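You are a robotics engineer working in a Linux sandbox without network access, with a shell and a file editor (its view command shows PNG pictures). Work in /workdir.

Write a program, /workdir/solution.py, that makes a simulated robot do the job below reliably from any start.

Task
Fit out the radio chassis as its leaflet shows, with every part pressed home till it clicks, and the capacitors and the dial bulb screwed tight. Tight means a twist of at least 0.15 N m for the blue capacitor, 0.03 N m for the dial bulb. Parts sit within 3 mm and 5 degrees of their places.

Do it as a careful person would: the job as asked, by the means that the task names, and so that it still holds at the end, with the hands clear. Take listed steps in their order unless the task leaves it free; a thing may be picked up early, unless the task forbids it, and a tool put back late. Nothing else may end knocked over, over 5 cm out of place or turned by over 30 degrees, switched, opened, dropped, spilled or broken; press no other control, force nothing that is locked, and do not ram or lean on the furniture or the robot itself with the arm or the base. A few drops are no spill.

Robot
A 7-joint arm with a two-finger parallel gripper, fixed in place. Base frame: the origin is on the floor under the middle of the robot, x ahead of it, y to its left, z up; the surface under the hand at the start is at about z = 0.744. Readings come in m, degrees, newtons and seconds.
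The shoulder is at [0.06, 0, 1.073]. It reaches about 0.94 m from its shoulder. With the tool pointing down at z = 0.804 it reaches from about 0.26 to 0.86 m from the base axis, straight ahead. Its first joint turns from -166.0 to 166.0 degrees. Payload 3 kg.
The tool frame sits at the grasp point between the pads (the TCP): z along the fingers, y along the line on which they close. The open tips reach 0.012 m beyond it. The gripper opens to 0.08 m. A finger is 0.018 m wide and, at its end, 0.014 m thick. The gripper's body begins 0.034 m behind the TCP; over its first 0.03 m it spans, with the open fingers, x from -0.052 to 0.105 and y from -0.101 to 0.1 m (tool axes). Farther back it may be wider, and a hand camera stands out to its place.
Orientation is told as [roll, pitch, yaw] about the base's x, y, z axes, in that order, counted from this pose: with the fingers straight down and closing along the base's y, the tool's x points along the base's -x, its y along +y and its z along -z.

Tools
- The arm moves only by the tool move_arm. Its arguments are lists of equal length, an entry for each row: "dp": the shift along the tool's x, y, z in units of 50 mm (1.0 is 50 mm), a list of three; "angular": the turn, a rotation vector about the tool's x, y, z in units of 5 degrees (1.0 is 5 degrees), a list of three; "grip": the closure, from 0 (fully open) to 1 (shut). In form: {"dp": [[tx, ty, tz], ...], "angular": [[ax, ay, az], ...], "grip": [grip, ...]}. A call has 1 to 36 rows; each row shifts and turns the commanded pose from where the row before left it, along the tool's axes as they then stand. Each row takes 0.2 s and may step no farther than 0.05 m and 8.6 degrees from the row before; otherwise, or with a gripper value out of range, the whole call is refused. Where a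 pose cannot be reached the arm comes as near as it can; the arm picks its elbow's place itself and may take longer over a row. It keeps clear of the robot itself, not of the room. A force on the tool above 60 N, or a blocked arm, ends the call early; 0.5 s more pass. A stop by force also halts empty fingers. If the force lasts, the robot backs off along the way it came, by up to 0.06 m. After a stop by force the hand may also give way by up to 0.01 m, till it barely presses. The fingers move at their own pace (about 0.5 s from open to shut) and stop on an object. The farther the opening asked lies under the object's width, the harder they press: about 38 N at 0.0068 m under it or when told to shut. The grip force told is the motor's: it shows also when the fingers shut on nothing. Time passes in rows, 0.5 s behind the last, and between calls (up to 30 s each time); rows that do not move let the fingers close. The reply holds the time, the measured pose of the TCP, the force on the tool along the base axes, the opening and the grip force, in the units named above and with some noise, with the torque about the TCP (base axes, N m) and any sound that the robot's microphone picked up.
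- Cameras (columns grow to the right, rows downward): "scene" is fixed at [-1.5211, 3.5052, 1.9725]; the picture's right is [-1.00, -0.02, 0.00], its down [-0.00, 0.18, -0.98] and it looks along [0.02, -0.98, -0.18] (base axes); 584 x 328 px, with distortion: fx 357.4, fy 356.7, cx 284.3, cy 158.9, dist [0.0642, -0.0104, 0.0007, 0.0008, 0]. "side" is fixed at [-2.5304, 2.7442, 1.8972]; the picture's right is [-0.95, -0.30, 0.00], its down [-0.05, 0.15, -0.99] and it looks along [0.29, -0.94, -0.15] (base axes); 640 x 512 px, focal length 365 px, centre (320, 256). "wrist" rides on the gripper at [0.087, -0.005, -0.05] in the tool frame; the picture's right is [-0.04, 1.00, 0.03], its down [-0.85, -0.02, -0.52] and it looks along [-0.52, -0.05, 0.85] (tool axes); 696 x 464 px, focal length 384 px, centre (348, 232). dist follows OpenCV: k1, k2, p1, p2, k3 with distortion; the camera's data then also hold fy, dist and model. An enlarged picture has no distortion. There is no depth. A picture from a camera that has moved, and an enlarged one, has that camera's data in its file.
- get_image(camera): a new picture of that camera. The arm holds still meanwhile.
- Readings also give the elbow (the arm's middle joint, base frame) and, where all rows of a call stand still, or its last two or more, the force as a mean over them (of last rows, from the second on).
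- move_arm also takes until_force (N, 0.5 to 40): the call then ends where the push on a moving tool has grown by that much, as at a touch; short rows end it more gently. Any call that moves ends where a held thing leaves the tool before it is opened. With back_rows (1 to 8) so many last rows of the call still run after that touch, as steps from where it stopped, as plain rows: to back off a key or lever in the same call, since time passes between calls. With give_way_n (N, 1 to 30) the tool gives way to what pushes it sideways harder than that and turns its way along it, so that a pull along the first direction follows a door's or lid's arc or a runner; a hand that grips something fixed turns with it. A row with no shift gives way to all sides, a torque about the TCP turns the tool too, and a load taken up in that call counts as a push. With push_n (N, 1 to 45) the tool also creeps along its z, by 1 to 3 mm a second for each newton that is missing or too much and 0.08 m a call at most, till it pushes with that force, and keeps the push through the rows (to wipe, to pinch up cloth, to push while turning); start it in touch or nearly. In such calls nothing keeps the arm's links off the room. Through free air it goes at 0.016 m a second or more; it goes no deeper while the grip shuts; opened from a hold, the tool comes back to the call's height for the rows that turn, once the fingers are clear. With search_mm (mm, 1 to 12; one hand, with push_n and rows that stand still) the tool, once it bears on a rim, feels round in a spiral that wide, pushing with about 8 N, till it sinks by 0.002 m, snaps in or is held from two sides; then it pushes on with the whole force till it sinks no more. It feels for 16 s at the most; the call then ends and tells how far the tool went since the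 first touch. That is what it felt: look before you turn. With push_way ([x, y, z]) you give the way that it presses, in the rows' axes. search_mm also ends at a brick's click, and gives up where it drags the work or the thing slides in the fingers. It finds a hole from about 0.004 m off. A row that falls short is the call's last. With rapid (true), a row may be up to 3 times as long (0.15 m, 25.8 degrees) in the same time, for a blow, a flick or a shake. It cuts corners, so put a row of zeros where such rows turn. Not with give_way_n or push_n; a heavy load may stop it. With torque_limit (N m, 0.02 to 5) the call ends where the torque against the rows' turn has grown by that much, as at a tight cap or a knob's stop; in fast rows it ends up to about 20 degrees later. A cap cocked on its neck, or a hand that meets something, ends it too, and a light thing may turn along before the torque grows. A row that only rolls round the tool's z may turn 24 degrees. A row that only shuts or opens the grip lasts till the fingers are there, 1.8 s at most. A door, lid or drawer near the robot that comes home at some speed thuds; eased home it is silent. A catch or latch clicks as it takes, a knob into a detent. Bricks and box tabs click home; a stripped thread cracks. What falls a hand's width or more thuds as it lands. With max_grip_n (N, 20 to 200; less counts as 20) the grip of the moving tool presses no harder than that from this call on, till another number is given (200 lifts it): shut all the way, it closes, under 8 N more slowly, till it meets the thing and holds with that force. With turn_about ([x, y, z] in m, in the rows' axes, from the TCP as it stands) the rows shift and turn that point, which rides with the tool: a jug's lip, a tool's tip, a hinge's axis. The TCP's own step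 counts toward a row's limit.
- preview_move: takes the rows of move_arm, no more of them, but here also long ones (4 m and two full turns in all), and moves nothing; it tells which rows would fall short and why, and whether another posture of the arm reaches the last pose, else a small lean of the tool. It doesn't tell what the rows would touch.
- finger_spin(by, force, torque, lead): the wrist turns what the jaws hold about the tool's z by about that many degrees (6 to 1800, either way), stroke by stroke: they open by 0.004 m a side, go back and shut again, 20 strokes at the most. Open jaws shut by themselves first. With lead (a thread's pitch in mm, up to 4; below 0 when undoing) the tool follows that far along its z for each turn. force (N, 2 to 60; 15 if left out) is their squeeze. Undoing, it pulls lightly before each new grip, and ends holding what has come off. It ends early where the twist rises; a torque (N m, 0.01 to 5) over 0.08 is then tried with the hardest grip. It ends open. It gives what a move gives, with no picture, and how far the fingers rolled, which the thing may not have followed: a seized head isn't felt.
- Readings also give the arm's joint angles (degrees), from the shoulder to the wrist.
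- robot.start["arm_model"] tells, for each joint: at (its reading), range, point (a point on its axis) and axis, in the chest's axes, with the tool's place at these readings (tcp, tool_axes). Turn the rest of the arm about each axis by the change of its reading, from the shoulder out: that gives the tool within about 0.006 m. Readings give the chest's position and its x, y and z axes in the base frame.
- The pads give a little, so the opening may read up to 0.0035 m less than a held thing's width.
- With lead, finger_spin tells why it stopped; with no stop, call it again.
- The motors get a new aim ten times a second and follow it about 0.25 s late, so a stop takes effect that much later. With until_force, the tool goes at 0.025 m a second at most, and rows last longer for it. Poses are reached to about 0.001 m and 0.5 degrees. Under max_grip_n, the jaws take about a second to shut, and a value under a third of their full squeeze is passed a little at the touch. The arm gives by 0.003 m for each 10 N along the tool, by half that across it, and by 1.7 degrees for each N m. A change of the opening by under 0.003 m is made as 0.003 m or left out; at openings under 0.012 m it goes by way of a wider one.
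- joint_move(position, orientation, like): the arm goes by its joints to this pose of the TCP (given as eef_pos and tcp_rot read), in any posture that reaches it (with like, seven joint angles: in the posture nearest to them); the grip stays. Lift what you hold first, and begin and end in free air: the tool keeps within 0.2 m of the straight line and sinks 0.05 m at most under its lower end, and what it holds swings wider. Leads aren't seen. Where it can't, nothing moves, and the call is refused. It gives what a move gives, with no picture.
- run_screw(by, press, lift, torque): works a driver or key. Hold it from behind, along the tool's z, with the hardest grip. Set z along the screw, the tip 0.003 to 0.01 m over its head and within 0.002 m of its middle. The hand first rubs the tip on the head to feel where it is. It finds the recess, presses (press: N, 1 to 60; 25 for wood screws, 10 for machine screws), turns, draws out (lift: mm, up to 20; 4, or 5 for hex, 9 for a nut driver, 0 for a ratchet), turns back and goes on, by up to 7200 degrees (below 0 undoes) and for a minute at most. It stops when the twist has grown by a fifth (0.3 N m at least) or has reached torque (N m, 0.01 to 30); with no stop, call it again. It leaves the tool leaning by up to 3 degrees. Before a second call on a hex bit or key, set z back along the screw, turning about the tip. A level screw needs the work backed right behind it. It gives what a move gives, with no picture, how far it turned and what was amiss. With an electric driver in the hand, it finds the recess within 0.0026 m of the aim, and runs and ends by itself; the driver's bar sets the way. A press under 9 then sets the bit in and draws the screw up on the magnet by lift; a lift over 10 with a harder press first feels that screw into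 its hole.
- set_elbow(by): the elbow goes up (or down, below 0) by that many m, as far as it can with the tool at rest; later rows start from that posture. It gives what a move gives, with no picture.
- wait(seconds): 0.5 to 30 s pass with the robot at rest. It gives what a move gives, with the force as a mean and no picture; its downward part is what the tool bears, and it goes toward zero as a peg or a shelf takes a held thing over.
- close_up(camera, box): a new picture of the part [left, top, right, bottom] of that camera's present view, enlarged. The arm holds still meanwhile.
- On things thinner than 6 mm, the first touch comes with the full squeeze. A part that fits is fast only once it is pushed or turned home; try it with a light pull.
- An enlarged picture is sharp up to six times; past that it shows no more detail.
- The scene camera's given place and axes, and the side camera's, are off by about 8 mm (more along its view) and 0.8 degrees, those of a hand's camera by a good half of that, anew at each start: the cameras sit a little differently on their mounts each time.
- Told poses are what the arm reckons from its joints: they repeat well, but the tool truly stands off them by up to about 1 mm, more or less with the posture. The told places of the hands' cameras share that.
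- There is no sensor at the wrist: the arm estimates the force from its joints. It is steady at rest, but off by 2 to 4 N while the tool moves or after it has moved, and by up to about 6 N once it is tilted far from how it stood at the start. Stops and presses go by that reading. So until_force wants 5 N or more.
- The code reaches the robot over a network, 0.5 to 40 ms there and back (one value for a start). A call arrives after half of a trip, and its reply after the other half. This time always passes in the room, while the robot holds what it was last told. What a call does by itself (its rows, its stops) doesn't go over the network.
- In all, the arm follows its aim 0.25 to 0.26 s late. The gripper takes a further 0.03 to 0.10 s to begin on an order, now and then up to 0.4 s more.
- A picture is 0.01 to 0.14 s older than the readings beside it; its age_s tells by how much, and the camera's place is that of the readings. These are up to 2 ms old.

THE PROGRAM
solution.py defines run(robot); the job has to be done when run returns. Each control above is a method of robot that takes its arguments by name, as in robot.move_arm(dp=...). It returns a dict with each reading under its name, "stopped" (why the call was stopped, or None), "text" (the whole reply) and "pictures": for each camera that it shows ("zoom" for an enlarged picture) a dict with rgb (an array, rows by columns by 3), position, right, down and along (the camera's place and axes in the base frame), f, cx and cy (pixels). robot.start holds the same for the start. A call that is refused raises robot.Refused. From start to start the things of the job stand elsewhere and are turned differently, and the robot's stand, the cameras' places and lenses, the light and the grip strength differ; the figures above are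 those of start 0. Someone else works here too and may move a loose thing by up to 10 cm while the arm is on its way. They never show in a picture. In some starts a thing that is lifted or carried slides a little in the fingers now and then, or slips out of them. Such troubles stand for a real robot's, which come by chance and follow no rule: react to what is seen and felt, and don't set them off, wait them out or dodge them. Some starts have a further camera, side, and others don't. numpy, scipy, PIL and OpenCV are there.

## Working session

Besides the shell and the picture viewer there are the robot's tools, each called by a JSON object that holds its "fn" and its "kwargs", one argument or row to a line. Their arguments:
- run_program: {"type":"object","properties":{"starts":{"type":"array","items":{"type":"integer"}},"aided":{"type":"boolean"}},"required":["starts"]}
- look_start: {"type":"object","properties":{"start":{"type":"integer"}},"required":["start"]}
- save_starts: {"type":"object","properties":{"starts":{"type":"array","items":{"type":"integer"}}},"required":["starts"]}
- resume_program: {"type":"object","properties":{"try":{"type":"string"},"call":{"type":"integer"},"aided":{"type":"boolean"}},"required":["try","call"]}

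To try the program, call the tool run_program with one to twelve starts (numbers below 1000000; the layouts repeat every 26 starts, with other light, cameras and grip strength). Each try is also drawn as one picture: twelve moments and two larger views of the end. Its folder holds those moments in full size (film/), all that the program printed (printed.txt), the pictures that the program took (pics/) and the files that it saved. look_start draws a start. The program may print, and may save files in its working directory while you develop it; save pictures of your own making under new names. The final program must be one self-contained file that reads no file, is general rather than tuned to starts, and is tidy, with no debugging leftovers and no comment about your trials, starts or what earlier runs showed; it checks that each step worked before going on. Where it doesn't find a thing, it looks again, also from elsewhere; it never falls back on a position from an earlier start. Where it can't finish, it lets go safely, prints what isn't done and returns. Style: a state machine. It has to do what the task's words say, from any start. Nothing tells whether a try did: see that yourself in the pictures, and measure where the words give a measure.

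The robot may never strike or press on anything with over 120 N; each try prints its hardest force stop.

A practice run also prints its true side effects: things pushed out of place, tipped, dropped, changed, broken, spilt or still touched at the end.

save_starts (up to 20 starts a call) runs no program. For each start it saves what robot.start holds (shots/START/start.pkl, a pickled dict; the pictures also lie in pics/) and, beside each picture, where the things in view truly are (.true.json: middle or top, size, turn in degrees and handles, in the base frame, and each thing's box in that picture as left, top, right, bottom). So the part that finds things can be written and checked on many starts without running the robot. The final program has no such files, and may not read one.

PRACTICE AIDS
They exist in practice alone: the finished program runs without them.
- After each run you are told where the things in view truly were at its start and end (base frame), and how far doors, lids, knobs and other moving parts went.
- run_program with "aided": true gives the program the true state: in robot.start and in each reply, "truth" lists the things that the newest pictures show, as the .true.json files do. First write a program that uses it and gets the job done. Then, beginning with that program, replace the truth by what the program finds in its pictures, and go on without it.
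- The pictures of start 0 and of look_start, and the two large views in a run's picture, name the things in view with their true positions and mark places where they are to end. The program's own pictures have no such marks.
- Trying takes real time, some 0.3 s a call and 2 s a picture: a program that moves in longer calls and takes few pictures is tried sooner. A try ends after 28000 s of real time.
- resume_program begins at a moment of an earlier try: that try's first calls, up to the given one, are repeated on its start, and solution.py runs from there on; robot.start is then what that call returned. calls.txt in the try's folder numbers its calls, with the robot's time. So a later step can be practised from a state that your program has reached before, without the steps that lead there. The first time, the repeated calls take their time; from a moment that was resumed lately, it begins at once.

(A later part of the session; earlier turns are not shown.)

```bash
cd /workdir && cat src/00_head.py src/50_arm.py
```

```text
"""Fits out the radio chassis as its leaflet shows."""
from collections import Counter
from copy import copy
from dataclasses import dataclass, replace
from enum import Enum, auto
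from functools import cache
from itertools import cycle, islice, permutations, product

import cv2
import numpy as np
from scipy import fft, ndimage
from scipy.spatial.transform import Rotation, Slerp


# ---------------------------------------------------------------- geometry

MM = 0.001
UP = np.array([0.0, 0.0, 1.0])
TOOL_DOWN = np.diag([-1.0, 1.0, -1.0])
SHOULDER = np.array([0.06, 0.0, 1.073])
ROUGH_TABLE_Z = 0.744


def unit(v):
    return v / np.maximum(np.linalg.norm(v, axis=-1, keepdims=True), 1e-12)


def turn(axis, degrees):
    """Rotation matrix (or a stack of them) about 'x', 'y' or 'z'."""
    vector = np.radians(degrees)[..., None] * np.eye(3)["xyz".index(axis)]
    return Rotation.from_rotvec(vector).as_matrix()


def spin(vector):
    return Rotation.from_rotvec(vector).as_matrix()


def heading(degrees):
    a = np.radians(degrees)
    return np.stack([np.cos(a), np.sin(a), 0 * a], -1)


def azimuth(v):
    return np.degrees(np.arctan2(v[..., 1], v[..., 0]))


def angle_between(a, b):
    return np.degrees(np.arccos(np.clip(np.sum(unit(a) * unit(b), -1), -1, 1)))


def flat_distance(a, b):
    return np.linalg.norm((a - b)[..., :2], axis=-1)


def corner_distance(a, b):
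    """Signed distance from a square corner, given the distances beyond its two sides."""
    return np.hypot(np.maximum(a, 0), np.maximum(b, 0)) + np.minimum(np.maximum(a, b), 0)


class Grid:
    """A raster on a plane: columns run along axes[:, 0], rows along axes[:, 1]."""

    def __init__(self, origin, axes, x_range, y_range, step):
        self.axes, self.step = axes, step
        self.corner = origin + axes[:, :2] @ [x_range[0], y_range[0]]
        self.shape = tuple(int(round((r[1] - r[0]) / step)) + 1 for r in (y_range, x_range))

    def point(self, row, col):
        return self.corner + self.step * (np.multiply.outer(col, self.axes[:, 0])
                                          + np.multiply.outer(row, self.axes[:, 1]))

    def points(self):
        return self.point(*np.indices(self.shape))

    def cell(self, points):
        local = (points - self.corner) @ self.axes[:, :2] / self.step
        return local[..., 1], local[..., 0]

    def window(self, middle, half):
        """The slices and the grid of the cells around a point."""
        first, last = (np.clip(np.round(np.array(self.cell(middle)) + side * half / self.step).astype(int),
                               0, np.array(self.shape) - 1) for side in (-1, 1))
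        y_range, x_range = np.transpose([first, last]) * self.step
        return tuple(map(slice, first, last + 1)), Grid(self.corner, self.axes, x_range, y_range, self.step)


def robust_fit(misses, start, tolerances):
    """Minimises the rows of misses(x), playing down outliers, with a unit pull of x toward zero."""
    x = np.array(start, float)
    for tolerance in tolerances:
        base = misses(x)
        weight = np.broadcast_to(1 / (1 + (base ** 2).sum(1, keepdims=True) / tolerance ** 2), base.shape)
        slope = np.stack([(misses(x + 1e-3 * e) - base).ravel() / 1e-3 for e in np.eye(len(x))], 1)
        weighted = slope.T * weight.ravel()
        x -= np.linalg.solve(weighted @ slope + np.eye(len(x)), weighted @ base.ravel() + x)
    return x
# ---------------------------------------------------------------- the arm

FULL_OPENING = 0.08
TIP, HALF_FINGER = 0.0129, 0.009
FINGER_BOXES = [((-9, 9), (0, 14), (-5, 12.9)), ((-10.5, 10.5), (0, 26), (-34, -5))]
BODY_BOXES = [((-22, 22), (-101, 101), (-60, -34)), ((-32, 32), (-102, 102), (-100, -60)),
              ((-52, -22), (-20, 20), (-82, -46)),  # the plug behind
              ((32, 98), (-20, 20), (-85, -51)), ((98, 110), (-20, 20), (-85, -68)),  # the camera
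              ((-45, 70), (-70, 45), (-140, -104))]  # the flange
EASY_JOINTS = np.radians([(-120, 120), (-50, 92), (-1, 1), (42, 165), (-125, 125), (5, 165), (-200, 110)])
GIVE = 0.4 * MM  # for each newton of a push
MOST_PUSH = 45
LEEWAY = 7  # degrees by which the joints may pass those ranges on the way


@dataclass
class Pose:
    """Place and axes (as columns) of the tool, or a stack of them."""
    position: np.ndarray
    axes: np.ndarray

    def __getitem__(self, index):
        return Pose(self.position[index], self.axes[index])

    def __len__(self):
        return len(self.position)

    def shifted(self, by):
        position = self.position + by
        return Pose(position, np.broadcast_to(self.axes, position.shape + (3,)))

    def world(self, points):
        return points @ np.swapaxes(self.axes, -1, -2) + self.position[..., None, :]

    def to_world(self, part):
        return replace(part, centre=self.position + self.axes @ part.centre, axis=self.axes @ part.axis)

    def to_tool(self, part):
        return replace(part, centre=(part.centre - self.position) @ self.axes, axis=part.axis @ self.axes)


def join(poses):
    return Pose(np.concatenate([p.position.reshape(-1, 3) for p in poses]),
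                np.concatenate([p.axes.reshape(-1, 3, 3) for p in poses]))


def box_skins(boxes, step):
    """Points (m) on the sides and the far end of boxes given in mm."""
    skins = []
    for box in boxes:
        points = np.array(list(product(*(np.linspace(*r, int(np.ceil(np.ptp(r) / step)) + 1) for r in box))))
        skins.append(points[np.isin(points[:, 0], box[0]) | np.isin(points[:, 1], box[1]) | (points[:, 2] == box[2][1])])
    return np.concatenate(skins) * MM


FINGER, BODY, ROUGH_BODY = box_skins(FINGER_BOXES, 7.5), box_skins(BODY_BOXES, 14), box_skins(BODY_BOXES, 34)


def fingers(opening):
    """Points on both fingers in the tool's axes, for one opening or for each of many."""
    one = FINGER + np.multiply.outer(opening, [[0, 0.5, 0]])
    return np.concatenate([one, one * [1, -1, 1]], -2)


class ArmModel:
    """The arm's kinematics, for many postures at once. Postures are planned with the elbow up."""
    BALL_RADII = np.array([0.06, 0.055, 0.055, 0.055, 0.052, 0.05, 0.05, 0.05])

    def __init__(self, start):
        model, chest = start["arm_model"], np.array(start["chest position"])
        self.zero = np.radians(model["at"])
        self.pivots, self.axes = np.array(model["point"]) + chest, unit(np.array(model["axis"]))
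        self.tool = Pose(np.array(model["tcp"]) + chest, np.array(model["tool_axes"]).T)
        self.crosses = np.cross(np.eye(3), self.axes[:, None])

    def forward(self, joints):
        """The tool's poses, and a point and a direction for each joint's axis."""
        rotation, shift, pivots, axes = np.tile(np.eye(3), (len(joints), 1, 1)), 0, [], []
        for angle, pivot, axis, cross in zip((joints - self.zero).T[..., None, None], self.pivots, self.axes, self.crosses):
            pivots.append(rotation @ pivot + shift)
            axes.append(rotation @ axis)
            rotation = rotation @ (np.eye(3) + np.sin(angle) * cross + (1 - np.cos(angle)) * (cross @ cross))
            shift = pivots[-1] - rotation @ pivot
        tool = Pose(rotation @ self.tool.position + shift, rotation @ self.tool.axes)
        return tool, np.stack(pivots, 1), np.stack(axes, 1)

    def solve(self, poses, joints, rounds=14):
        """Postures near the given ones for the poses, and whether they reach them."""
        free = np.arange(7) != 2
        for _ in range(rounds):
            tool, pivots, axes = self.forward(joints)
            miss = np.hstack([poses.position - tool.position, 0.15 * np.cross(tool.axes, poses.axes, axis=1).sum(2)])
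            slopes = np.concatenate([np.cross(axes, tool.position[:, None] - pivots), 0.3 * axes], 2) * free[:, None]
            step = (slopes @ np.linalg.solve(np.swapaxes(slopes, 1, 2) @ slopes + 1e-4 * np.eye(6), miss[..., None]))[..., 0]
            joints = joints + step / np.maximum(1, np.abs(step).max(1, keepdims=True) / 0.5)
            joints[:, 3] = np.clip(joints[:, 3], 0.55, 3.0)
        return joints, np.linalg.norm(miss, axis=1) < MM

    def first_guess(self, poses):
        """A posture that has the poses' orientations and is bent toward them."""
        joints = np.tile([0.0, 0.5, 0.0, 1.7, 0.0, 0.0, 0.0], (len(poses), 1))
        joints[:, 0] = np.radians(azimuth(poses.position - 0.2 * poses.axes[..., 2] - SHOULDER))
        tool, _, axes = self.forward(joints)
        wrist = np.stack([np.cross(axes[:, 5], axes[:, 4]), axes[:, 5], axes[:, 4]], 2)
        m = np.swapaxes(wrist, 1, 2) @ poses.axes @ np.swapaxes(tool.axes, 1, 2) @ wrist
        joints[:, 4] = np.arctan2(m[:, 1, 2], np.maximum(m[:, 0, 2], 0.3))
        joints[:, 5] = np.maximum(np.arccos(np.clip(m[:, 2, 2], -1, 1)), 0.5)
        joints[:, 6] = np.arctan2(m[:, 1, 0] - m[:, 0, 1], m[:, 0, 0] + m[:, 1, 1]) - joints[:, 4]
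        return joints

    def postures(self, poses, leeway=0.0):
        """A posture for each pose and how strained it is; the strain is infinite where none is found."""
        joints, reached = self.solve(poses, self.first_guess(poses))
        middle, half = EASY_JOINTS.mean(1), np.ptp(EASY_JOINTS, axis=1) / 2
        off = (joints - middle + np.pi) % (2 * np.pi) - np.pi
        beyond = np.degrees(np.abs(off) - half).max(1, initial=0)
        return middle + off, np.where(reached & (beyond <= leeway), ((off / half) ** 6).sum(1) + beyond, np.inf)

    def clearance(self, joints, scene):
        """How far the forearm and the wrist stay from the scene."""
        _, pivots, axes = self.forward(joints)
        elbow, wrist, last, side = pivots[:, 3], pivots[:, 5], pivots[:, 6], axes[:, 5]
        knuckle = last + axes[:, 6] * ((wrist - last) * axes[:, 6]).sum(1, keepdims=True)
        balls = [(elbow + wrist) / 2, wrist - 0.1 * axes[:, 4] + 0.06 * side, wrist, wrist + 0.04 * side,
                 wrist + 0.082 * side, knuckle - 0.04 * axes[:, 6], knuckle, knuckle + 0.06 * axes[:, 6]]
        return (scene.clearance(np.stack(balls, 1), 0.12) - self.BALL_RADII).min(1)


def to_column(points):
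    """How far points stay from the robot's own column."""
    return flat_distance(points, SHOULDER) - 0.14


class Setback(Exception):
    """A step has not worked; the program looks again and starts it anew."""


class Arm:
    """Moves the tool and keeps the newest readings."""

    def __init__(self, robot):
        self.robot, self.model = robot, ArmModel(robot.start)
        self.opening, self.clicked = FULL_OPENING, False
        self.note(robot.start)

    def note(self, reply):
        axes = Rotation.from_euler("xyz", reply["tcp_rot"], degrees=True).as_matrix() @ TOOL_DOWN
        self.pose = Pose(np.array(reply["eef_pos"], float), axes)
        self.joints = np.radians(reply["joint angles"])
        self.width, self.force = reply["grip_width"], np.array(reply["ft_force"], float)
        self.stopped = reply.get("stopped") or ""
        heard = [line for line in reply.get("text", "").splitlines() if "heard" in line]
        self.clicked |= any("snap" in line or "click" in line for line in heard)

    @property
    def empty(self):
        return self.width < 4 * MM

    def call(self, control, **arguments):
        try:
            self.note(getattr(self.robot, control)(**arguments))
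        except self.robot.Refused as refusal:
            raise Setback(f"{control} was refused: {refusal}") from refusal

    def rows(self, shifts, turns, **options):
        closure = float(np.clip(1 - self.opening / FULL_OPENING, 0, 1))
        self.call("move_arm", dp=(shifts / 0.05).tolist(), angular=(np.degrees(turns) / 5).tolist(),
                  grip=[closure] * len(shifts), **options)

    def rest(self, rows=1, **options):
        self.rows(np.zeros((rows, 3)), np.zeros((rows, 3)), **options)

    def set_opening(self, opening):
        self.opening = min(opening, FULL_OPENING)
        self.rest(2)

    def follow(self, way, speed, **options):
        """Goes through the poses at about that speed (m/s), gently at both ends, unless something stops it."""
        way = join([self.pose, way])
        turns = Rotation.from_matrix(way.axes)
        legs = np.maximum(np.linalg.norm(np.diff(way.position, axis=0), axis=1) / (0.2 * speed),
                          (turns[:-1].inv() * turns[1:]).magnitude() / np.radians(min(8, 60 * speed)))
        run = np.append(0, np.cumsum(legs + 1e-6))
        ramp = 1 + int(speed / 0.08)
        count = int(np.ceil(run[-1])) + ramp - 1
        pace = np.minimum(np.minimum(np.arange(count), np.arange(count)[::-1]) + 1, ramp)
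        at = np.append(0, np.cumsum(pace)) / pace.sum() * run[-1]
        places, turns = np.stack([np.interp(at, run, c) for c in way.position.T], 1), Slerp(run, turns)(at)
        shifts, twists = turns[:-1].inv().apply(np.diff(places, axis=0)), (turns[:-1].inv() * turns[1:]).as_rotvec()
        for first in range(0, count, 36):
            self.rows(shifts[first:first + 36], twists[first:first + 36], **options)
            if self.stopped:
                break

    def miss(self, pose):
        """How far the tool is from the pose, counting a degree as a millimetre."""
        angle = Rotation.from_matrix(self.pose.axes.T @ pose.axes).magnitude()
        return max(np.linalg.norm(self.pose.position - pose.position), np.degrees(angle) * MM)

    def raise_elbow(self):
        joints, strain = self.model.postures(join([self.pose]), LEEWAY)
        planned, present = self.model.forward(np.vstack([joints, self.joints]))[1][:, 3, 2]
        if np.isfinite(strain[0]) and planned > present + 0.015:
            self.call("set_elbow", by=float(planned - present))

    def plan_way(self, goal, joints, scene, load):
        """A way that rises, swings over by the joints and ends above the goal, keeping the load's points clear."""
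        share = np.linspace(0, 1, 31)[:, None]
        postures = self.joints + share * (joints - self.joints)
        swing = self.model.forward(postures)[0]
        swing = swing.shifted((1 - share) * (self.pose.position - swing.position[0])
                              + share * (goal.position - swing.position[-1]))
        lowest = scene.height(swing.world(load)).min(1)
        between = np.interp(share[:, 0], (0, 1), lowest[[0, -1]])
        home = scene.table.frame.world([0, 450, 0])
        inward = unit((home - swing.position) * [1, 1, 0]) * np.minimum(1, 5 * np.minimum(share, 1 - share))
        best, best_lack = None, np.inf
        for level, pull in sorted(product((0.06, 0.09, 0.12, 0.15, 0.18, 0.24, 0.32), (0, 0.04, 0.1, 0.18)), key=sum):
            way = swing.shifted(np.outer(np.maximum(between, level) - lowest, UP) + pull * inward)
            points = way.world(load)
            bent, reached = self.model.solve(way, postures, 6)
            around = np.minimum(scene.to_walls(points), to_column(points)).min(1)
            gaps = [scene.to_solids(points, 0.03).min(1) - 0.02, around - min(0.025, *around[[0, -1]]) + MM,
                    self.model.clearance(bent, scene) - 0.015, np.where(reached, 0, -0.008)]
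            lack = -np.min(gaps)
            if lack < best_lack - MM:
                best, best_lack = way, lack
            if lack <= 0:
                break
        if best_lack > 0.012:
            raise Setback("no clear way leads there")
        return best

    def glide(self, way, speed):
        """A move through free air, which nothing should stop."""
        self.follow(way, speed)
        if self.stopped:
            raise Setback(self.stopped)

    def feel(self, way, speed, force=7):
        """A move that ends at a touch; tells whether it did."""
        self.follow(way, speed, until_force=force)
        if self.stopped and "force" not in self.stopped:
            raise Setback(self.stopped)
        return bool(self.stopped)

    def push_way(self):
        """Downward and a little aside, because the loaded arm yields outward and along the tool."""
        return unit(-UP + (0.25 * self.pose.axes[:, 2] - 0.14 * heading(azimuth(self.pose.position))) * [1, 1, 0])

    def push(self, force, **options):
        way = self.push_way() @ self.pose.axes
        self.rest(4, push_n=min(force, MOST_PUSH), push_way=way.tolist(), **options)
        if force > MOST_PUSH and not (self.clicked or self.stopped):
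            self.rows(np.outer([0.5, 0.5, 0, 0], way) * (force - MOST_PUSH) * GIVE, np.zeros((4, 3)))

    def relax(self):
        """Takes off what is left of a push."""
        if self.force[2] > 5:
            self.feel(self.pose.shifted(-GIVE * self.force[2] * self.push_way()), 0.02)

    def load(self, held):
        return np.concatenate([ROUGH_BODY, fingers(max(self.opening, self.width))] + ([held.skin()[::7]] if held else []))

    def come_down(self, goal, scene, held=None):
        """Goes straight to the goal, and feels its way wherever anything is near."""
        way = goal.shifted(np.linspace(1, 0, 25)[:, None] * (self.pose.position - goal.position))
        free = np.logical_and.accumulate(scene.clearance(way.world(self.load(held)), 0.02).min(1) > 0.015).sum()
        if free > 3:
            self.glide(way[free - 1], 0.1)
        if free < len(way) and self.feel(goal, 0.02) and self.miss(goal) > 1.2 * MM:
            raise Setback("the hand met something")

    def swing_over(self, goal, scene, held=None):
        """Brings the tool, with the part that it may hold, to a clear place straight above the goal."""
        joints, strain = self.model.postures(join([goal]), LEEWAY)
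        if np.isinf(strain[0]):
            raise Setback("the place is out of reach")
        way, speed = self.plan_way(goal, joints[0], scene, self.load(held)), 0.13 if held else 0.2
        if self.miss(way[0]) > 5 * MM:
            self.glide(way[0], speed)
        if self.miss(way[-1]) > 2 * MM or self.miss(way[15]) > 2 * MM:
            self.glide(way, speed)
        self.raise_elbow()
        if self.miss(way[-1]) > 8 * MM:
            raise Setback("the arm fell short")


class Camera:
    """The camera on the hand."""

    def __init__(self, arm):
        self.arm, self.mount_error = arm, np.zeros(6)
        view = self.view(arm.robot.start["pictures"]["wrist"])
        self.mount = Pose((view.eye - arm.pose.position) @ arm.pose.axes,
                          Rotation.from_matrix(arm.pose.axes.T @ view.axes).as_matrix())

    def view(self, picture):
        return View(picture, self.arm.pose, self.arm.width, self.mount_error)

    def shoot(self):
        self.arm.call("wait", seconds=0.5)
        return self.view(self.arm.robot.get_image(camera="wrist")["pictures"]["wrist"])

    def aimed(self, eyes, target, rolls, pitches):
        """Poses that show the target that many degrees above the middle, the picture's foot toward the roll."""
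        along = unit(target - eyes)
        right = unit(np.cross(heading(rolls), along))
        axes = np.stack([right, np.cross(along, right), along], -1) @ turn("x", -pitches) @ self.mount.axes.T
        return Pose(eyes - axes @ self.mount.position, axes)

    def look(self, scene, target, offset, rolls=range(0, 360, 15), held=None):
        """A view of the target from as near that offset as the arm gets with ease; a list of one or none."""
        pull, lift, roll, pitch = np.array(list(product((0, 0.02, 0.05, 0.09, 0.15, 0.24), (0, 0.05, 0.11), rolls, (3, 15)))).T
        inward = unit((scene.table.frame.world([0, 450, 0]) - target - offset) * [1, 1, 0])
        poses = self.aimed(target + offset + np.outer(pull, inward) + np.outer(lift, UP), target, roll, pitch)
        joints, strain = self.arm.model.postures(poses)
        points = poses.world(self.arm.load(held))
        gap = np.minimum.reduce([scene.clearance(points), to_column(points), scene.height(points) - 0.07]).min(1)
        gap = np.minimum(gap, self.arm.model.clearance(joints, scene))
        cost = strain + 30 * (pull + lift) + 0.6 * np.linalg.norm(joints - self.arm.joints, axis=1) + 0.01 * pitch
        cost[gap < 0.03] = np.inf
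        if np.isinf(cost.min()):
            return []
        pose = poses[np.argmin(cost)]
        self.arm.swing_over(pose, scene, held)
        if self.arm.miss(pose) > 0.01:
            self.arm.glide(pose, 0.15)
        return [self.shoot()]
```

```bash
cd /workdir && cat src/60_plan.py src/20_chassis.py
```

```text
# ---------------------------------------------------------------- choosing grasps and places

# Heights over the foot (design mm) at which parts are gripped: from the top, then from the side, the best first.
GRIPS = {"dial bulb": (31, (30.5, 23)), "fuse": (None, (19,)), "aerial rod": (None, (50, 30, 70, 10, 90)),
         "capacitor": (64, (56, 48, 38, 22)), "glass valve": (49, (46, 38, 28, 14)), "coil": (56, (50, 44, 35, 21)),
         "screening can": (61, (54, 46, 34, 16)), **dict.fromkeys(PRINTED_VALVES, (77, (49, 45, 71, 13)))}
TIGHTENING = {"dial bulb": (15, 0.06), "capacitor": (20, 0.2)}  # squeeze (N) and twist (N m), with a reserve
FIT, STAND, LAY = range(3)
SLACKS = (7 * MM, 3.5 * MM)


@dataclass
class Move:
    """Where the hand takes or leaves a part, and how wide it is open there."""
    pose: Pose
    opening: float
    cost: float


@dataclass
class Grasp(Move):
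    """A way to take a part, after which it can be fitted, stood up, or only laid down elsewhere."""
    use: int
    width: float


def way_out(axes):
    """The steepest direction along the pads."""
    closing = axes[..., 1]
    return unit(UP - closing[..., 2:] * closing)


def shortfall(gap, least, ample):
    return np.where(gap < least * MM, np.inf, 5 * (np.maximum(ample - gap / MM, 0) / (ample - least)) ** 2)


def hand_tests(arm, scene, poses, openings, leeway=0.0):
    """Functions that give costs for some of the poses, the quickest first: for tight room and for strain."""
    def at(some, out, points):
        return poses[some].shifted(out * way_out(poses.axes[some])).world(points)

    def rough(some, out=0.0):
        return np.where(scene.clearance(at(some, out, ROUGH_BODY), 4 * MM).min(1) > 3 * MM, 0, np.inf)

    def tips(some):
        points = np.hstack([at(some, out, fingers(openings[some])) for out in (0, 0.02)])
        return (0.3 * shortfall(scene.height(points).min(1), 1, 3)
                + shortfall(scene.to_solids(points, 6 * MM).min(1), 0.7, 6))

    def posture(some):
        joints, strain = arm.model.postures(poses[some], leeway)
        return (0.6 * strain + 0.1 * np.linalg.norm(joints - arm.joints, axis=1)
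                + shortfall(arm.model.clearance(joints, scene), 12, 40))

    def body(some):
        points = at(some, 0.0, BODY)
        return (0.3 * shortfall(scene.height(points).min(1), 3, 9) + rough(some, 0.03)
                + shortfall(scene.to_solids(points, 12 * MM).min(1), 3, 12)
                + shortfall(np.minimum(scene.to_walls(points[:, ::3]), to_column(points[:, ::3])).min(1), 8, 30))

    return [rough, posture, tips, body]


def choose(cost, tests):
    """Index and total cost of the best option; the cost is infinite if none passes the tests."""
    totals, order = np.full(len(cost) + 1, np.inf), np.argsort(cost)
    for some in np.split(order, range(50, len(order), 200)):
        running = cost[some]
        for test in tests:
            hopeful = running < totals.min()
            some, running = some[hopeful], running[hopeful]
            if len(some):
                running = running + test(some)
        totals[some] = running
    return np.argmin(totals), totals.min()


def finger_reach(lean):
    """How far a finger's lowest corner passes the grasp point toward the axis of a part."""
    return TIP * np.cos(np.radians(lean)) + HALF_FINGER * np.abs(np.sin(np.radians(lean)))


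def span(kind, skew, along):
    """Middle and width of the part between pads that are skewed against its axis and shifted along themselves."""
    points = kind.skin @ turn("z", skew)
    across = points[np.abs(points[:, 0] - along) < HALF_FINGER + 1.5 * MM * bool(skew), 1]
    return (across.max() + across.min()) / 2, np.ptp(across)


def straight_grasps(kind, lies):
    """Rows of use, skew, lean toward the top, twist, shift along and across the pads, width and cost."""
    top, sides = GRIPS[kind.name]
    for lean, twist in product((50, 45, 40, 35, 20, 10, 0, -10, -20, -35, -45), (0, 180)):
        lowest = (np.concatenate([FINGER, ROUGH_BODY]) @ (turn("y", lean) @ TOOL_DOWN @ turn("z", twist))[0]).min()
        for rank, grip in enumerate(sides):
            along, over_foot = grip * kind.mm - kind.length / 2, grip * kind.mm + lowest
            use, cost = LAY, 7 + abs(lean) / 45 + 50 * abs(along)
            if kind.name == "fuse" and abs(lean) == 20:
                use, cost, along = FIT, 0, -np.sign(lean) * 0.5 * MM
            elif kind.name == "aerial rod" and abs(lean) <= 20 and rank == 0:
                use, cost = FIT, abs(lean) / 15
            elif top and lean >= 35 and over_foot > 3.5 * MM:
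                use, cost = STAND, abs(lean - 46) / 10 + 0.3 * (rank + shortfall(over_foot, 3, 12)) + (2 if lies else 6)
            yield use, 0, lean, twist, along, *span(kind, 0, along), cost
    if top and not lies:
        along = top * kind.mm - kind.length / 2
        leaning = [] if kind.name in TIGHTENING else product((76, 64), (0, 180))
        for lean, twist in [(90, 0), *leaning]:
            yield FIT, 0, lean, twist, along, 0, 2 * kind.radius_at(along - 8 * MM), (90 - lean) / 12


def skewed_grasps(kind):
    """Likewise for grasps that take a lying part aslant or by its ends; no finger may slip into a hollow end."""
    for skew, side in product((-60, -45, -30, -15, 15, 30, 45, 60, 90), (-1, 0, 1)):
        along = side * np.abs(heading(skew)) @ [kind.length / 5, 4 * MM, 0]
        if "hollow" in kind.colours and abs(skew) > 45:
            along = side * (kind.radius - 3 * MM)
            if abs(skew) != (90 if side else 60):
                continue
        middle, width = span(kind, skew, along)
        for lean, twist in product((-45, -35, -20, -10, 0, 10, 20, 35, 45), (0, 180)):
            cost = (9 if skew == 90 else 9.5 + abs(skew) / 25) + abs(side) + abs(lean) / 30
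            yield LAY, skew, lean, twist, along, middle, width, cost


def plan_grasp(arm, scene, part, failed=(), seating_cost=lambda held, width: 0):
    """The best grasp for the part that is unlike the failed poses and suits its seat, or None."""
    kind, lies = part.kind, abs(part.axis[2]) < 0.7
    deepest = max(kind.radius - 3 * MM, 3.2 * MM)
    shapes, rolls, bites = list(straight_grasps(kind, lies)), range(0, 360, 10), [(deepest, 0)]
    if lies:
        shapes, rolls = shapes + list(skewed_grasps(kind)), (0, -7, 7, -14, 14, -22, 22, -32, 32)
        bites = [(bite, 5 * MM / bite) for bite in {deepest, max(0.35 * kind.radius, 3.2 * MM), 2 * MM}]
        bites += [(7 * MM, 0)] * (kind.name == "aerial rod")
    options = np.array([(*shape, roll, *bite, slack) for shape, roll, bite, slack in product(shapes, rolls, bites, SLACKS)
                        if shape[6] + 2 * slack < FULL_OPENING + 2 * MM])
    use, skew, lean, twist, along, across, width, cost, roll, bite, shallow, slack = options.T
    frames = part.frame() @ turn("z", skew) @ turn("x", roll)
    shifts = np.stack([along, across, np.maximum(finger_reach(lean) - bite, 0) * (lies | (use == LAY))], 1)
    poses = Pose(part.centre + (frames @ shifts[..., None])[..., 0], frames @ turn("y", lean) @ TOOL_DOWN @ turn("z", twist))
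    openings = np.minimum(width + 2 * slack, FULL_OPENING)
    cost = np.where(poses.axes[:, 2, 2] < -0.55, cost + shallow + 7 * np.abs(poses.axes[:, 2, 1]), np.inf)
    for pose in failed:
        unlike = (np.linalg.norm(poses.position - pose.position, axis=1) / 0.012
                  + angle_between(poses.axes[..., 2], pose.axes[:, 2]) / 25)
        cost += 5 * np.exp(-unlike ** 2) * (poses.axes[..., 1] @ pose.axes[:, 1]) ** 8
    _, first, alike = np.unique([use, lean, twist, bite], axis=1, return_index=True, return_inverse=True)
    at_seat = cache(lambda i: seating_cost(poses[i].to_tool(part), width[i]) if use[i] == FIT else 0)
    tests = hand_tests(arm, scene, poses, openings) + [
        lambda some: [0 if use[i] != LAY or can_lay(poses[i], part, openings[i]) else np.inf for i in some],
        lambda some: list(map(at_seat, first[alike.ravel()[some]]))]
    best, total = choose(cost, tests)
    return Grasp(poses[best], openings[best], total, int(use[best]), width[best]) if np.isfinite(total) else None


def attitude(held, axis, upward):
    """Axes of the tool that turn the held part's axis that way; if it lies, that side of the tool is up."""
    toward = upward + np.array([0.001, 0, -0.1]) if abs(axis[2]) < 0.7 else np.array([0.0, 1.0, 0.0])
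    return replace(held, axis=axis).frame() @ held.frame(toward).T


def can_lay(pose, part, opening):
    """Whether the hand that takes the part at that pose clears the table when it lays the part down."""
    held = pose.to_tool(part)
    hand = np.concatenate([fingers(opening), BODY + 2 * MM * UP])
    return ((hand - held.centre) @ attitude(held, heading(0), pose.axes[2])[2]).min() > 1.2 * MM - part.kind.radius


def plan_seating(arm, scene, held, width, seated, blindness, leeway):
    """The best pose of the hand that has the held part where the seated one is to be, or None."""
    clipped = held.kind.name in CLIPPED
    yaw, slack = np.array(list(product(range(0, 360, 180 if clipped else 10), SLACKS))).T
    axes = turn("z", yaw) @ attitude(held, seated.axis, -UP)
    poses, openings = Pose(seated.centre - axes @ held.centre, axes), width + 2 * slack
    tests = hand_tests(arm, scene, poses.shifted(UP * 3 * MM * clipped), openings, leeway)
    tests.append(lambda some: [3 * blindness(poses[i].shifted(0.02 * UP)) for i in some])
    best, total = choose(1.0 * (slack < 5 * MM), tests)
    return Move(poses[best], openings[best], total) if np.isfinite(total) else None


def plan_drawing(arm, scene, chassis, shift):
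    """The best hold on the core of the chassis's transformer for drawing it by the shift, or None."""
    poses = Pose(chassis.world([(100, 64, 108)] * 2), turn("z", chassis.yaw + np.array([0, 180])) @ TOOL_DOWN)
    openings = np.full(len(poses), 0.05)
    best, total = choose(arm.model.postures(poses.shifted(shift), LEEWAY)[1], hand_tests(arm, scene, poses, openings))
    return Move(poses[best], openings[best], total) if np.isfinite(total) else None


def free_spots(scene, near, used):
    """The best places on the table for setting a part down and taking it again, and their costs."""
    table = scene.table
    spots = Grid(table.frame.origin, turn("z", table.frame.yaw), (-0.5, 0.5), table.low[1] + [0.09, 0.45], 0.03)
    spots = spots.points().reshape(-1, 3)
    cost = (1.5 * shortfall(scene.to_solids(spots + 0.01 * UP, 0.11), 50, 110) + 2 * flat_distance(spots, near)
            + 1.5 * shortfall(table.margins(spots).min(1), 85, 170)
            + np.interp(flat_distance(spots, SHOULDER), (0.41, 0.46, 0.62, 0.75), (0.7, 0, 0, 1.3), np.inf, np.inf)
            + sum(1.5 * (flat_distance(spots, place) < 0.04) for place in used))
    best = np.argsort(cost)[:60]
    return spots[best], cost[best]


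def plan_setting_down(arm, scene, held, upright, spots, cost):
    """The best pose of the hand that stands or lays the held part on one of the spots, or None.

    A laid part leaves room for the leaning grasp that stands it up, and would roll along the table's edge.
    """
    spot, yaw = np.array(list(product(range(len(spots)), range(0, 360, 15)))).T
    axes = turn("z", yaw) @ attitude(held, UP if upright else heading(0), arm.pose.axes[2])
    centres = spots[spot] + UP * (held.kind.length / 2 if upright else held.kind.radius)
    poses = Pose(centres - axes @ held.centre, axes)
    openings = np.full(len(poses), min(arm.width + 2 * SLACKS[0], FULL_OPENING))
    cost, tests = cost[spot], hand_tests(arm, scene, poses.shifted(3 * MM * UP * (not upright)), openings)
    if not upright:
        lean = 20 if held.kind.name in CLIPPED else 45
        again = Pose(spots[spot] + 0.02 * (UP + heading(yaw)), turn("z", yaw) @ turn("y", lean) @ TOOL_DOWN)
        cost = cost + 2 * (heading(yaw) @ heading(scene.table.frame.yaw)) ** 2
        tests += hand_tests(arm, scene, again, openings)
    best, total = choose(cost, tests)
    return Move(poses[best], openings[best], total) if np.isfinite(total) else None
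# ---------------------------------------------------------------- the chassis
# Sizes are those of the design in mm; the real set is larger or smaller by a measured scale.

PLATE_HALF = (160, 100)
PLATE_TOP = 45
SOCKET_RADIUS = {"valve": 17.5, "capacitor": 13, "glass": 14, "coil": 15, "bulb": 9}
SOCKETS = {"valve": [(5, 0), (45.8, 64), (-12.2, 64)],
           "capacitor": [(68, 0), (130, 0)],
           "glass": [(-128, -64), (0, -64), (128, -64)],
           "coil": [(-64, -64), (64, -64)],
           "bulb": [(-55, 0)]}
RIMS = np.array([(x, y, PLATE_TOP + 8, SOCKET_RADIUS[name] - 1)
                 for name, places in SOCKETS.items() for x, y in places], float)
MARKS = np.array([(x + side * (r + 6), y, PLATE_TOP + 0.4, 1.9) for x, y, _, r in RIMS for side in (-1, 1)]
                 + [(x - 16, y - 21, PLATE_TOP + 0.4, 4.2) for x, y in SOCKETS["valve"]], float)


@dataclass
class Placement:
    """Where something stands on the table: the middle of its foot, its turn and its scale."""
    origin: np.ndarray
    yaw: float
    scale: float

    def world(self, design):
        return self.origin + MM * self.scale * np.asarray(design, float) @ turn("z", self.yaw).T

    def design(self, points):
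        return (points - self.origin) @ turn("z", self.yaw) / (MM * self.scale)

    def moved(self, by):
        return Placement(self.origin + by[:3], self.yaw + np.degrees(by[3]), self.scale + by[4])


def plan_outline():
    """The chassis from above: the sockets' rings and the plate's edge, in design mm."""
    around = np.exp(2j * np.pi * np.arange(32) / 32)
    rings = [(x + 1j * y + k * r * around, around) for x, y, _, r in RIMS for k in (0.8, 1.05)]
    return [np.concatenate(a) for a in zip(*rings, box_outline(*PLATE_HALF, 6))]


def spot_chassis(view, table_z, scales):
    """The best place for the chassis in one view, and its score."""
    grid = Grid(UP * (table_z + 0.045), np.eye(3), (0.0, 1.0), (-0.9, 0.9), 2.5 * MM)
    edges = edge_field(*view.rectify(grid), 0.05, 0.6)
    points, normals = plan_outline()
    found = []
    for scale in scales:
        score, angle = match_outline(edges, points * scale * MM / grid.step, normals, range(0, 360, 3), 0.7)
        row, col, value = peak(score)
        origin = grid.point(row, col) - 0.045 * UP
        found.append((Placement(origin, float(angle[round(row), round(col)]), scale), value))
    return max(found, key=lambda f: f[1])


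def sight_marks(view, chassis, marks, reach, least):
    """Design points and pixels of those round marks that the view shows clearly."""
    seen = []
    for mark in marks[view.sees(chassis.world(marks[:, :3]))]:
        pixel, score = locate_round(view, chassis.world(mark[:3]), mark[3] * MM * chassis.scale, reach)
        if score > least:
            seen.append(np.append(mark[:3], pixel))
    return np.array(seen).reshape(-1, 5)


def fit_chassis(views, chassis, marks, reach, spread, mount_error=None):
    """Fits the chassis (x, y, z, yaw and scale, held to their spread) to its marks in the views.

    With a mount error given, that is fitted too. Returns both and the number of agreeing marks.
    """
    fine = marks is MARKS
    sights = [sight_marks(v, chassis, marks, reach, 0.4 if fine else 0.2) for v in views]
    spread = np.append(spread, [] if mount_error is None else [0.005] * 3 + [0.01] * 3)
    noise = 0.3 * MM if fine else 1.2 * MM
    per_pixel = [(chassis.world(s[:, :3]) - v.eye) @ v.axes[:, 2:] / v.f / noise for v, s in zip(views, sights)]

    def misses(x):
        moved, found = chassis.moved(x[:5] * spread[:5]), []
        for view, seen, weight in zip(views, sights, per_pixel):
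            if mount_error is not None:
                view.correct(mount_error + x[5:] * spread[5:])
            found.append((view.project(moved.world(seen[:, :3])) - seen[:, 3:]) * weight)
        return np.concatenate(found)

    x = robust_fit(misses, np.zeros(len(spread)), np.geomspace(12, 1.2, 12))
    agreeing = int((np.linalg.norm(misses(x), axis=1) < 2.5).sum())
    x = x * spread
    return chassis.moved(x[:5]), None if mount_error is None else mount_error + x[5:], agreeing
```

```bash
cd /workdir && cat src/80_job.py
```

```text
# ---------------------------------------------------------------- the job

THREAD_PITCH = 1.5
FIRST_TOUCH = {"dial bulb": 4.1, "fuse": 4.5, "aerial rod": 4.5, "capacitor": 4.8, "glass valve": 6.5, "coil": 4,
               "screening can": 11, **dict.fromkeys(PRINTED_VALVES, 6.5)}  # mm short of the seat
PUSHES = (10, 18, 26, 34, 42, 53)
MATCHED = ("screening can",)  # these look alike, but each clicks in one of their seats only
STEADY = CLIPPED + ("coil", "screening can")  # these rest in their seats even before they click
AWKWARD = 16  # the cost of a grasp that may well fail
MOST_EFFORT = 150


class State(Enum):
    OVERLOOK = auto()
    SURVEY = auto()
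    READ = auto()
    CHOOSE = auto()
    SEARCH = auto()
    INSPECT = auto()
    MAKE_ROOM = auto()
    PICK = auto()
    SET_DOWN = auto()
    INSERT = auto()
    PRESS = auto()
    TAMP = auto()
    SCREW = auto()
    CHECK = auto()
    RECOVER = auto()
    FINISH = auto()
    DONE = auto()


EFFORTS = {State.OVERLOOK: 15, State.SURVEY: 25, State.READ: 10, State.MAKE_ROOM: 10, State.SEARCH: 3}


def cost_of(move):
    return move.cost if move else 99


def aim(pose, held, goal):
    """The pose nearest to the given one that has the held part at the goal."""
    axis = pose.axes @ held.axis
    axes = spin(np.cross(axis, goal.axis) * np.sign(axis @ goal.axis)) @ pose.axes
    return Pose(goal.centre - axes @ held.centre, axes)


class Job:
    """The state machine; each state is the method of its name, which returns the next state."""

    def __init__(self, robot):
        self.arm = Arm(robot)
        self.bench = Bench(self.arm)
        self.swings = cycle((0, 35, -35))
        self.leaflet_read = False
        self.part = self.grasp = None  # the part to be taken next, and how
        self.held = None  # the part in the hand, in the tool's axes
        self.fumbles = 0  # setbacks since it was taken
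        self.seating = None  # how the hand is to bring it home
        self.failed_grasps, self.used_spots = [], []

    def run(self):
        state = State.OVERLOOK
        while state is not State.DONE:
            seat = self.seat
            if seat:
                seat.effort += EFFORTS.get(state, 1)
            if not seat or seat.effort > MOST_EFFORT:
                state = State.FINISH
            try:
                state = getattr(self, state.name.lower())()
            except Setback as setback:
                print(f"{state.name.lower()}: {setback}")
                state = State.DONE if state is State.FINISH else State.RECOVER
        left = [seat.name for seat in self.bench.seats if not seat.done]
        print("Not fitted: " + ", ".join(left) if left else "All parts are fitted.")

    @property
    def seat(self):
        return next((seat for seat in self.bench.seats if not seat.done), None)

    # ---- looking

    def overlook(self):
        self.bench.overlook(next(self.swings))
        return State.SURVEY

    def survey(self):
        self.bench.survey()
        return State.CHOOSE

    def read(self):
        self.leaflet_read = self.bench.read_leaflet()
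        if not self.leaflet_read:
            raise Setback("no leaflet shows the chassis")
        return State.CHOOSE

    def inspect(self):
        self.bench.inspect(self.part)
        return State.CHOOSE

    def search(self):
        self.bench.search(self.bench.leads.pop())
        return State.CHOOSE

    def choose(self):
        bench = self.bench
        if not bench.kinds:
            return State.SURVEY if bench.chassis else State.OVERLOOK
        if not self.leaflet_read:
            return State.READ
        if not bench.missing():
            bench.leads.clear()
        if bench.leads:
            return State.SEARCH
        parts = self.hemmed_in() or [part for part in bench.loose if part.kind.name == self.seat.name]
        if not parts:
            return State.SURVEY
        self.part, self.grasp = self.easiest(parts)
        if not self.grasp:
            self.part, self.grasp = self.easiest([self.part] + self.in_the_way(parts))
        if self.part not in bench.just_seen:
            return State.INSPECT
        if cost_of(self.grasp) > AWKWARD and self.room_helps():
            return State.MAKE_ROOM
        if not self.grasp:
            bench.just_seen = []
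            self.seat.effort += 20
            raise Setback(f"the hand does not get at the {self.part.kind.name}")
        return State.PICK

    def easiest(self, parts):
        """The part that is the easiest to take, and its grasp."""
        grasps = [(part, plan_grasp(self.arm, self.bench.scene, part, self.failed_grasps, self.seating_cost))
                  for part in parts]
        return min(grasps, key=lambda pair: cost_of(pair[1]) - 2 * (pair[0] in self.bench.just_seen))

    def seating_for(self, held, width, leeway):
        bench = self.bench
        seated = bench.seated(bench.free_seats(held.kind.name)[0])
        return plan_seating(self.arm, bench.scene, held, width, seated, bench.blindness, leeway)

    def seating_cost(self, held, width):
        seating = self.seating_for(held, width, 0)
        return min(0.3 * seating.cost, 3) if seating else np.inf

    def in_the_way(self, parts):
        """The loose parts without which the hand would get at one of these."""
        return [other for part, other in product(parts, self.bench.loose)
                if other is not part and flat_distance(other.centre, part.centre) < 0.13
                and plan_grasp(self.arm, self.bench.scene.without(other), part)]

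    def hemmed_in(self):
        """The loose parts that would be hard to get at once the next seat is filled."""
        seat, now, parts = self.seat, self.bench.scene, []
        seated = self.bench.seated(seat)
        for part in self.bench.loose:
            if not seat.cleared and flat_distance(part.centre, seated.centre) < 0.2:
                later = cost_of(plan_grasp(self.arm, Scene(now.table, now.solids + [seated]), part))
                if later > 12 and later > cost_of(plan_grasp(self.arm, now, part)) + 1:
                    parts.append(part)
        seat.cleared = not parts
        return parts

    def room_helps(self):
        """Whether the part would be easier to take with the chassis drawn away from it."""
        arm, bench, shift = self.arm, self.bench, self.bench.shift_away(self.part)
        if np.linalg.norm(shift) < 0.01 or not plan_drawing(arm, bench.scene, bench.chassis, shift):
            return False
        then = plan_grasp(arm, bench.after_drawing(shift).scene, self.part, self.failed_grasps)
        return cost_of(then) < cost_of(self.grasp) - 3

    # ---- handling

    def make_room(self):
        """Draws the chassis a little away from the part."""
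        arm, bench = self.arm, self.bench
        bench.refind_chassis()
        scene, shift = bench.scene, bench.shift_away(self.part)
        hold = plan_drawing(arm, scene, bench.chassis, shift)
        if not hold:
            raise Setback("there is no hold on the chassis")
        arm.opening = hold.opening
        arm.swing_over(hold.pose.shifted(0.04 * UP), scene)
        arm.come_down(hold.pose, scene)
        arm.set_opening(0)
        arm.feel(hold.pose.shifted(shift), 0.012, 30)
        shift = (arm.pose.position - hold.pose.position) * [1, 1, 0]
        bench.chassis, bench.drawn = bench.after_drawing(shift).chassis, bench.drawn + shift
        self.let_go(hold.opening)
        bench.refind_chassis()
        return State.INSPECT

    def pick(self):
        arm, bench, part, grasp, scene = self.arm, self.bench, self.part, self.grasp, self.bench.scene
        bench.just_seen = []
        self.failed_grasps.append(grasp.pose)
        hover = grasp.pose.shifted(0.04 * way_out(grasp.pose.axes))
        arm.opening = grasp.opening
        arm.swing_over(hover, scene)
        arm.come_down(hover, scene)
        if bench.doubts(part) < 2 and not bench.shows_loose(bench.camera.shoot(), part):
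            self.failed_grasps.pop()
            return self.doubt("it is not seen between the fingers")
        arm.come_down(grasp.pose, scene)
        arm.set_opening(0)
        least, most = sorted((grasp.width, 2 * part.kind.radius))
        if not 0.5 * least < arm.width < most + 3 * MM:
            arm.set_opening(grasp.opening)
            arm.feel(hover, 0.025, 15)
            return self.doubt("the fingers have not shut on it")
        held = arm.pose.to_tool(part)
        if arm.width < 2 * part.kind.radius + 2 * MM:
            held = replace(held, centre=held.centre * [1, 0, 1], axis=unit(held.axis * [1, 0, 1]))
        bench.loose.remove(part)
        self.held, self.fumbles = held, 0
        arm.glide(hover, 0.05)
        self.failed_grasps.pop()
        return self.with_held()

    def doubt(self, reason):
        """Looks for the part again: nearby and on the whole table by turns."""
        print(f"{self.part.kind.name}: {reason}")
        self.bench.doubted.append(self.part)
        return State.INSPECT if self.bench.doubts(self.part) % 2 else State.SURVEY

    def with_held(self):
        name = self.held.kind.name
        ready = self.grasp.use == FIT and name == self.seat.name and self.fumbles < 2 * len(self.bench.free_seats(name))
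        return State.INSERT if ready else State.SET_DOWN

    def look_at_held(self):
        """A view from here, with the held part masked, and how far that part has slid in the fingers."""
        view, pose = self.bench.camera.shoot(), self.arm.pose
        if self.arm.empty:
            raise Setback("the part has left the fingers")
        expected = pose.to_world(self.held)
        seen = fit_held(view, pose, expected, self.bench.scene.hidden)
        self.held = pose.to_tool(seen)
        view.mask(seen.skin())
        return view, apart(seen, expected)

    def let_go(self, opening):
        self.arm.relax()
        self.held = None
        self.arm.set_opening(opening)
        self.arm.glide(self.arm.pose.shifted(0.045 * way_out(self.arm.pose.axes)), 0.07)

    def set_down(self):
        arm, bench, scene = self.arm, self.bench, self.bench.scene
        spots = free_spots(scene, (arm.pose.position + bench.seated(self.seat).centre) / 2, self.used_spots)
        for _ in range(3):
            can_stand = self.held.axis[2] < -0.5 and self.held.kind.name not in CLIPPED
            move = (can_stand and plan_setting_down(arm, scene, self.held, True, *spots)
                    or plan_setting_down(arm, scene, self.held, False, *spots))
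            if not move:
                raise Setback("there is no place to set the part down")
            goal = move.pose.to_world(self.held)
            arm.swing_over(move.pose, scene, self.held)
            if goal.axis[2] < 0.7 or self.look_at_held()[1] < 4 * MM:
                break
        if goal.axis[2] > 0.7 or self.fumbles:
            self.used_spots.append(goal.centre)
        pose = aim(move.pose, self.held, goal)
        arm.come_down(pose.shifted(16 * MM * UP), scene, self.held)
        arm.feel(pose.shifted(-4 * MM * UP), 0.008)
        self.part = replace(goal, score=1.0)
        bench.loose.append(self.part)
        self.let_go(move.opening)
        return State.INSPECT

    def insert(self):
        arm, bench, seat = self.arm, self.bench, self.seat
        for attempt in range(4):
            seated = bench.seated(seat)
            self.seating = self.seating_for(self.held, arm.width, LEEWAY / 2)
            if not self.seating:
                return State.SET_DOWN
            arm.swing_over(self.seating.pose.shifted(0.04 * UP), bench.scene, self.held)
            view, slid = self.look_at_held()
            if not bench.track_chassis([view]) and attempt == 0:
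                bench.refind_chassis(self.held)
            elif slid + apart(seated, bench.seated(seat)) < 5 * MM:
                break
        touch, arm.clicked = FIRST_TOUCH[seat.name] * MM, False
        pose = aim(self.seating.pose, self.held, bench.seated(seat))
        arm.glide(Pose(np.append(pose.position[:2], arm.pose.position[2]), pose.axes), 0.03)
        arm.come_down(pose.shifted(UP * (touch + 12 * MM)), bench.scene, self.held)
        bench.track_chassis([self.look_at_held()[0]])
        pose = self.seating.pose = aim(self.seating.pose, self.held, bench.seated(seat))
        arm.glide(pose.shifted(UP * (touch + 8 * MM)), 0.02)
        arm.feel(pose.shifted(-2 * MM * UP), 0.007)
        for help_in in ({}, {"search_mm": 3}):
            if self.short_of_seat() > touch + 1.5 * MM and not arm.clicked:
                arm.push(10, **help_in)
        if self.short_of_seat() > touch + 3 * MM and not arm.clicked:
            raise Setback("the part has not entered its seat")
        return State.SCREW if seat.name in TIGHTENING else State.PRESS

    def short_of_seat(self):
        return self.arm.pose.position[2] - self.seating.pose.position[2]

    def push_till_click(self, travel):
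        """Pushes harder and harder, unless the hand goes aside or sinks too far; tells whether it sank so far.

        A part that is down without a click and may belong in a seat not yet tried is only pushed lightly.
        """
        arm, name, start = self.arm, self.seat.name, self.arm.pose.position
        on_trial = name in MATCHED and self.fumbles < len(self.bench.free_seats(name)) - 1
        for force in PUSHES:
            wrong_seat = on_trial and force > 26 and self.short_of_seat() < 0.5 * MM
            if arm.clicked or wrong_seat or flat_distance(arm.pose.position, start) > 3.5 * MM:
                break
            arm.push(force)
            if start[2] - arm.pose.position[2] > travel:
                return True
        return False

    def press(self):
        sunk = self.push_till_click(self.short_of_seat() + 4 * MM)
        if self.arm.clicked:
            self.let_go(self.seating.opening)
            return State.CHECK
        if sunk and self.seat.name in STEADY:
            return State.TAMP
        self.bench.put_off(self.seat)
        raise Setback("the part does not click")

    def tamp(self):
        """Presses with the shut fingertips on a part that slides in the grip."""
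        arm, held, seating = self.arm, self.held, self.seating
        self.let_go(seating.opening)
        arm.set_opening(0)
        if arm.feel(seating.pose, 0.008):
            self.push_till_click(10 * MM)
        arm.relax()
        arm.glide(seating.pose.shifted(0.045 * UP), 0.05)
        arm.set_opening(seating.opening)
        if arm.clicked:
            return State.CHECK
        arm.feel(seating.pose, 0.015)
        arm.set_opening(0)
        self.held = held
        self.bench.put_off(self.seat)
        raise Setback("the part does not click")

    def screw(self):
        """Turns the part till it is tight and a further try moves it no more."""
        arm = self.arm
        squeeze, twist = TIGHTENING[self.seat.name]
        arm.relax()
        for _ in range(5):
            before = self.short_of_seat()
            arm.call("finger_spin", by=1400, lead=THREAD_PITCH, force=squeeze, torque=twist)
            tight = "twist" in arm.stopped and before - self.short_of_seat() < MM
            if tight or self.short_of_seat() < -5 * MM:
                break
        if not tight or self.short_of_seat() > 2.5 * MM:
            arm.call("finger_spin", by=-1400, lead=-THREAD_PITCH, force=40)
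            arm.set_opening(0)
            raise Setback("the part does not screw home")
        self.let_go(self.seating.opening)
        return State.CHECK

    def check(self):
        bench, seat = self.bench, self.seat
        place, seat.done = bench.seated(seat).centre, True
        if not bench.shows_seated([bench.camera.shoot()], seat):
            seat.done = bench.shows_seated(bench.views_around(place, 0.2, 0.12, (60, 180, 300)), seat)
        if not seat.done:
            bench.leads.append(place)
            raise Setback("the part is not seen in its seat")
        self.used_spots = []
        return State.CHOOSE

    def recover(self):
        arm, bench = self.arm, self.bench
        self.fumbles += 1
        arm.relax()
        if self.held:
            arm.rest(2)
            if arm.empty:
                self.held = None
                bench.leads.append(arm.pose.position)
        if self.held and self.fumbles > 7:
            self.put_down_here()
        elif bench.table and bench.scene.height(arm.pose.position) < 0.16:
            arm.feel(arm.pose.shifted(0.03 * way_out(arm.pose.axes)), 0.02, 15)
        return self.with_held() if self.held else State.CHOOSE

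    def put_down_here(self):
        arm = self.arm
        arm.feel(arm.pose.shifted(-UP * self.bench.scene.height(arm.pose.position)), 0.02)
        self.bench.leads.append(arm.pose.position)
        self.let_go(arm.width + 0.01)

    def finish(self):
        arm = self.arm
        if self.held:
            try:
                self.set_down()
            except Setback:
                self.put_down_here()
        arm.glide(arm.pose.shifted(UP * max(ROUGH_TABLE_Z + 0.3 - arm.pose.position[2], 0.01)), 0.1)
        return State.DONE


def run(robot):
    Job(robot).run()
```

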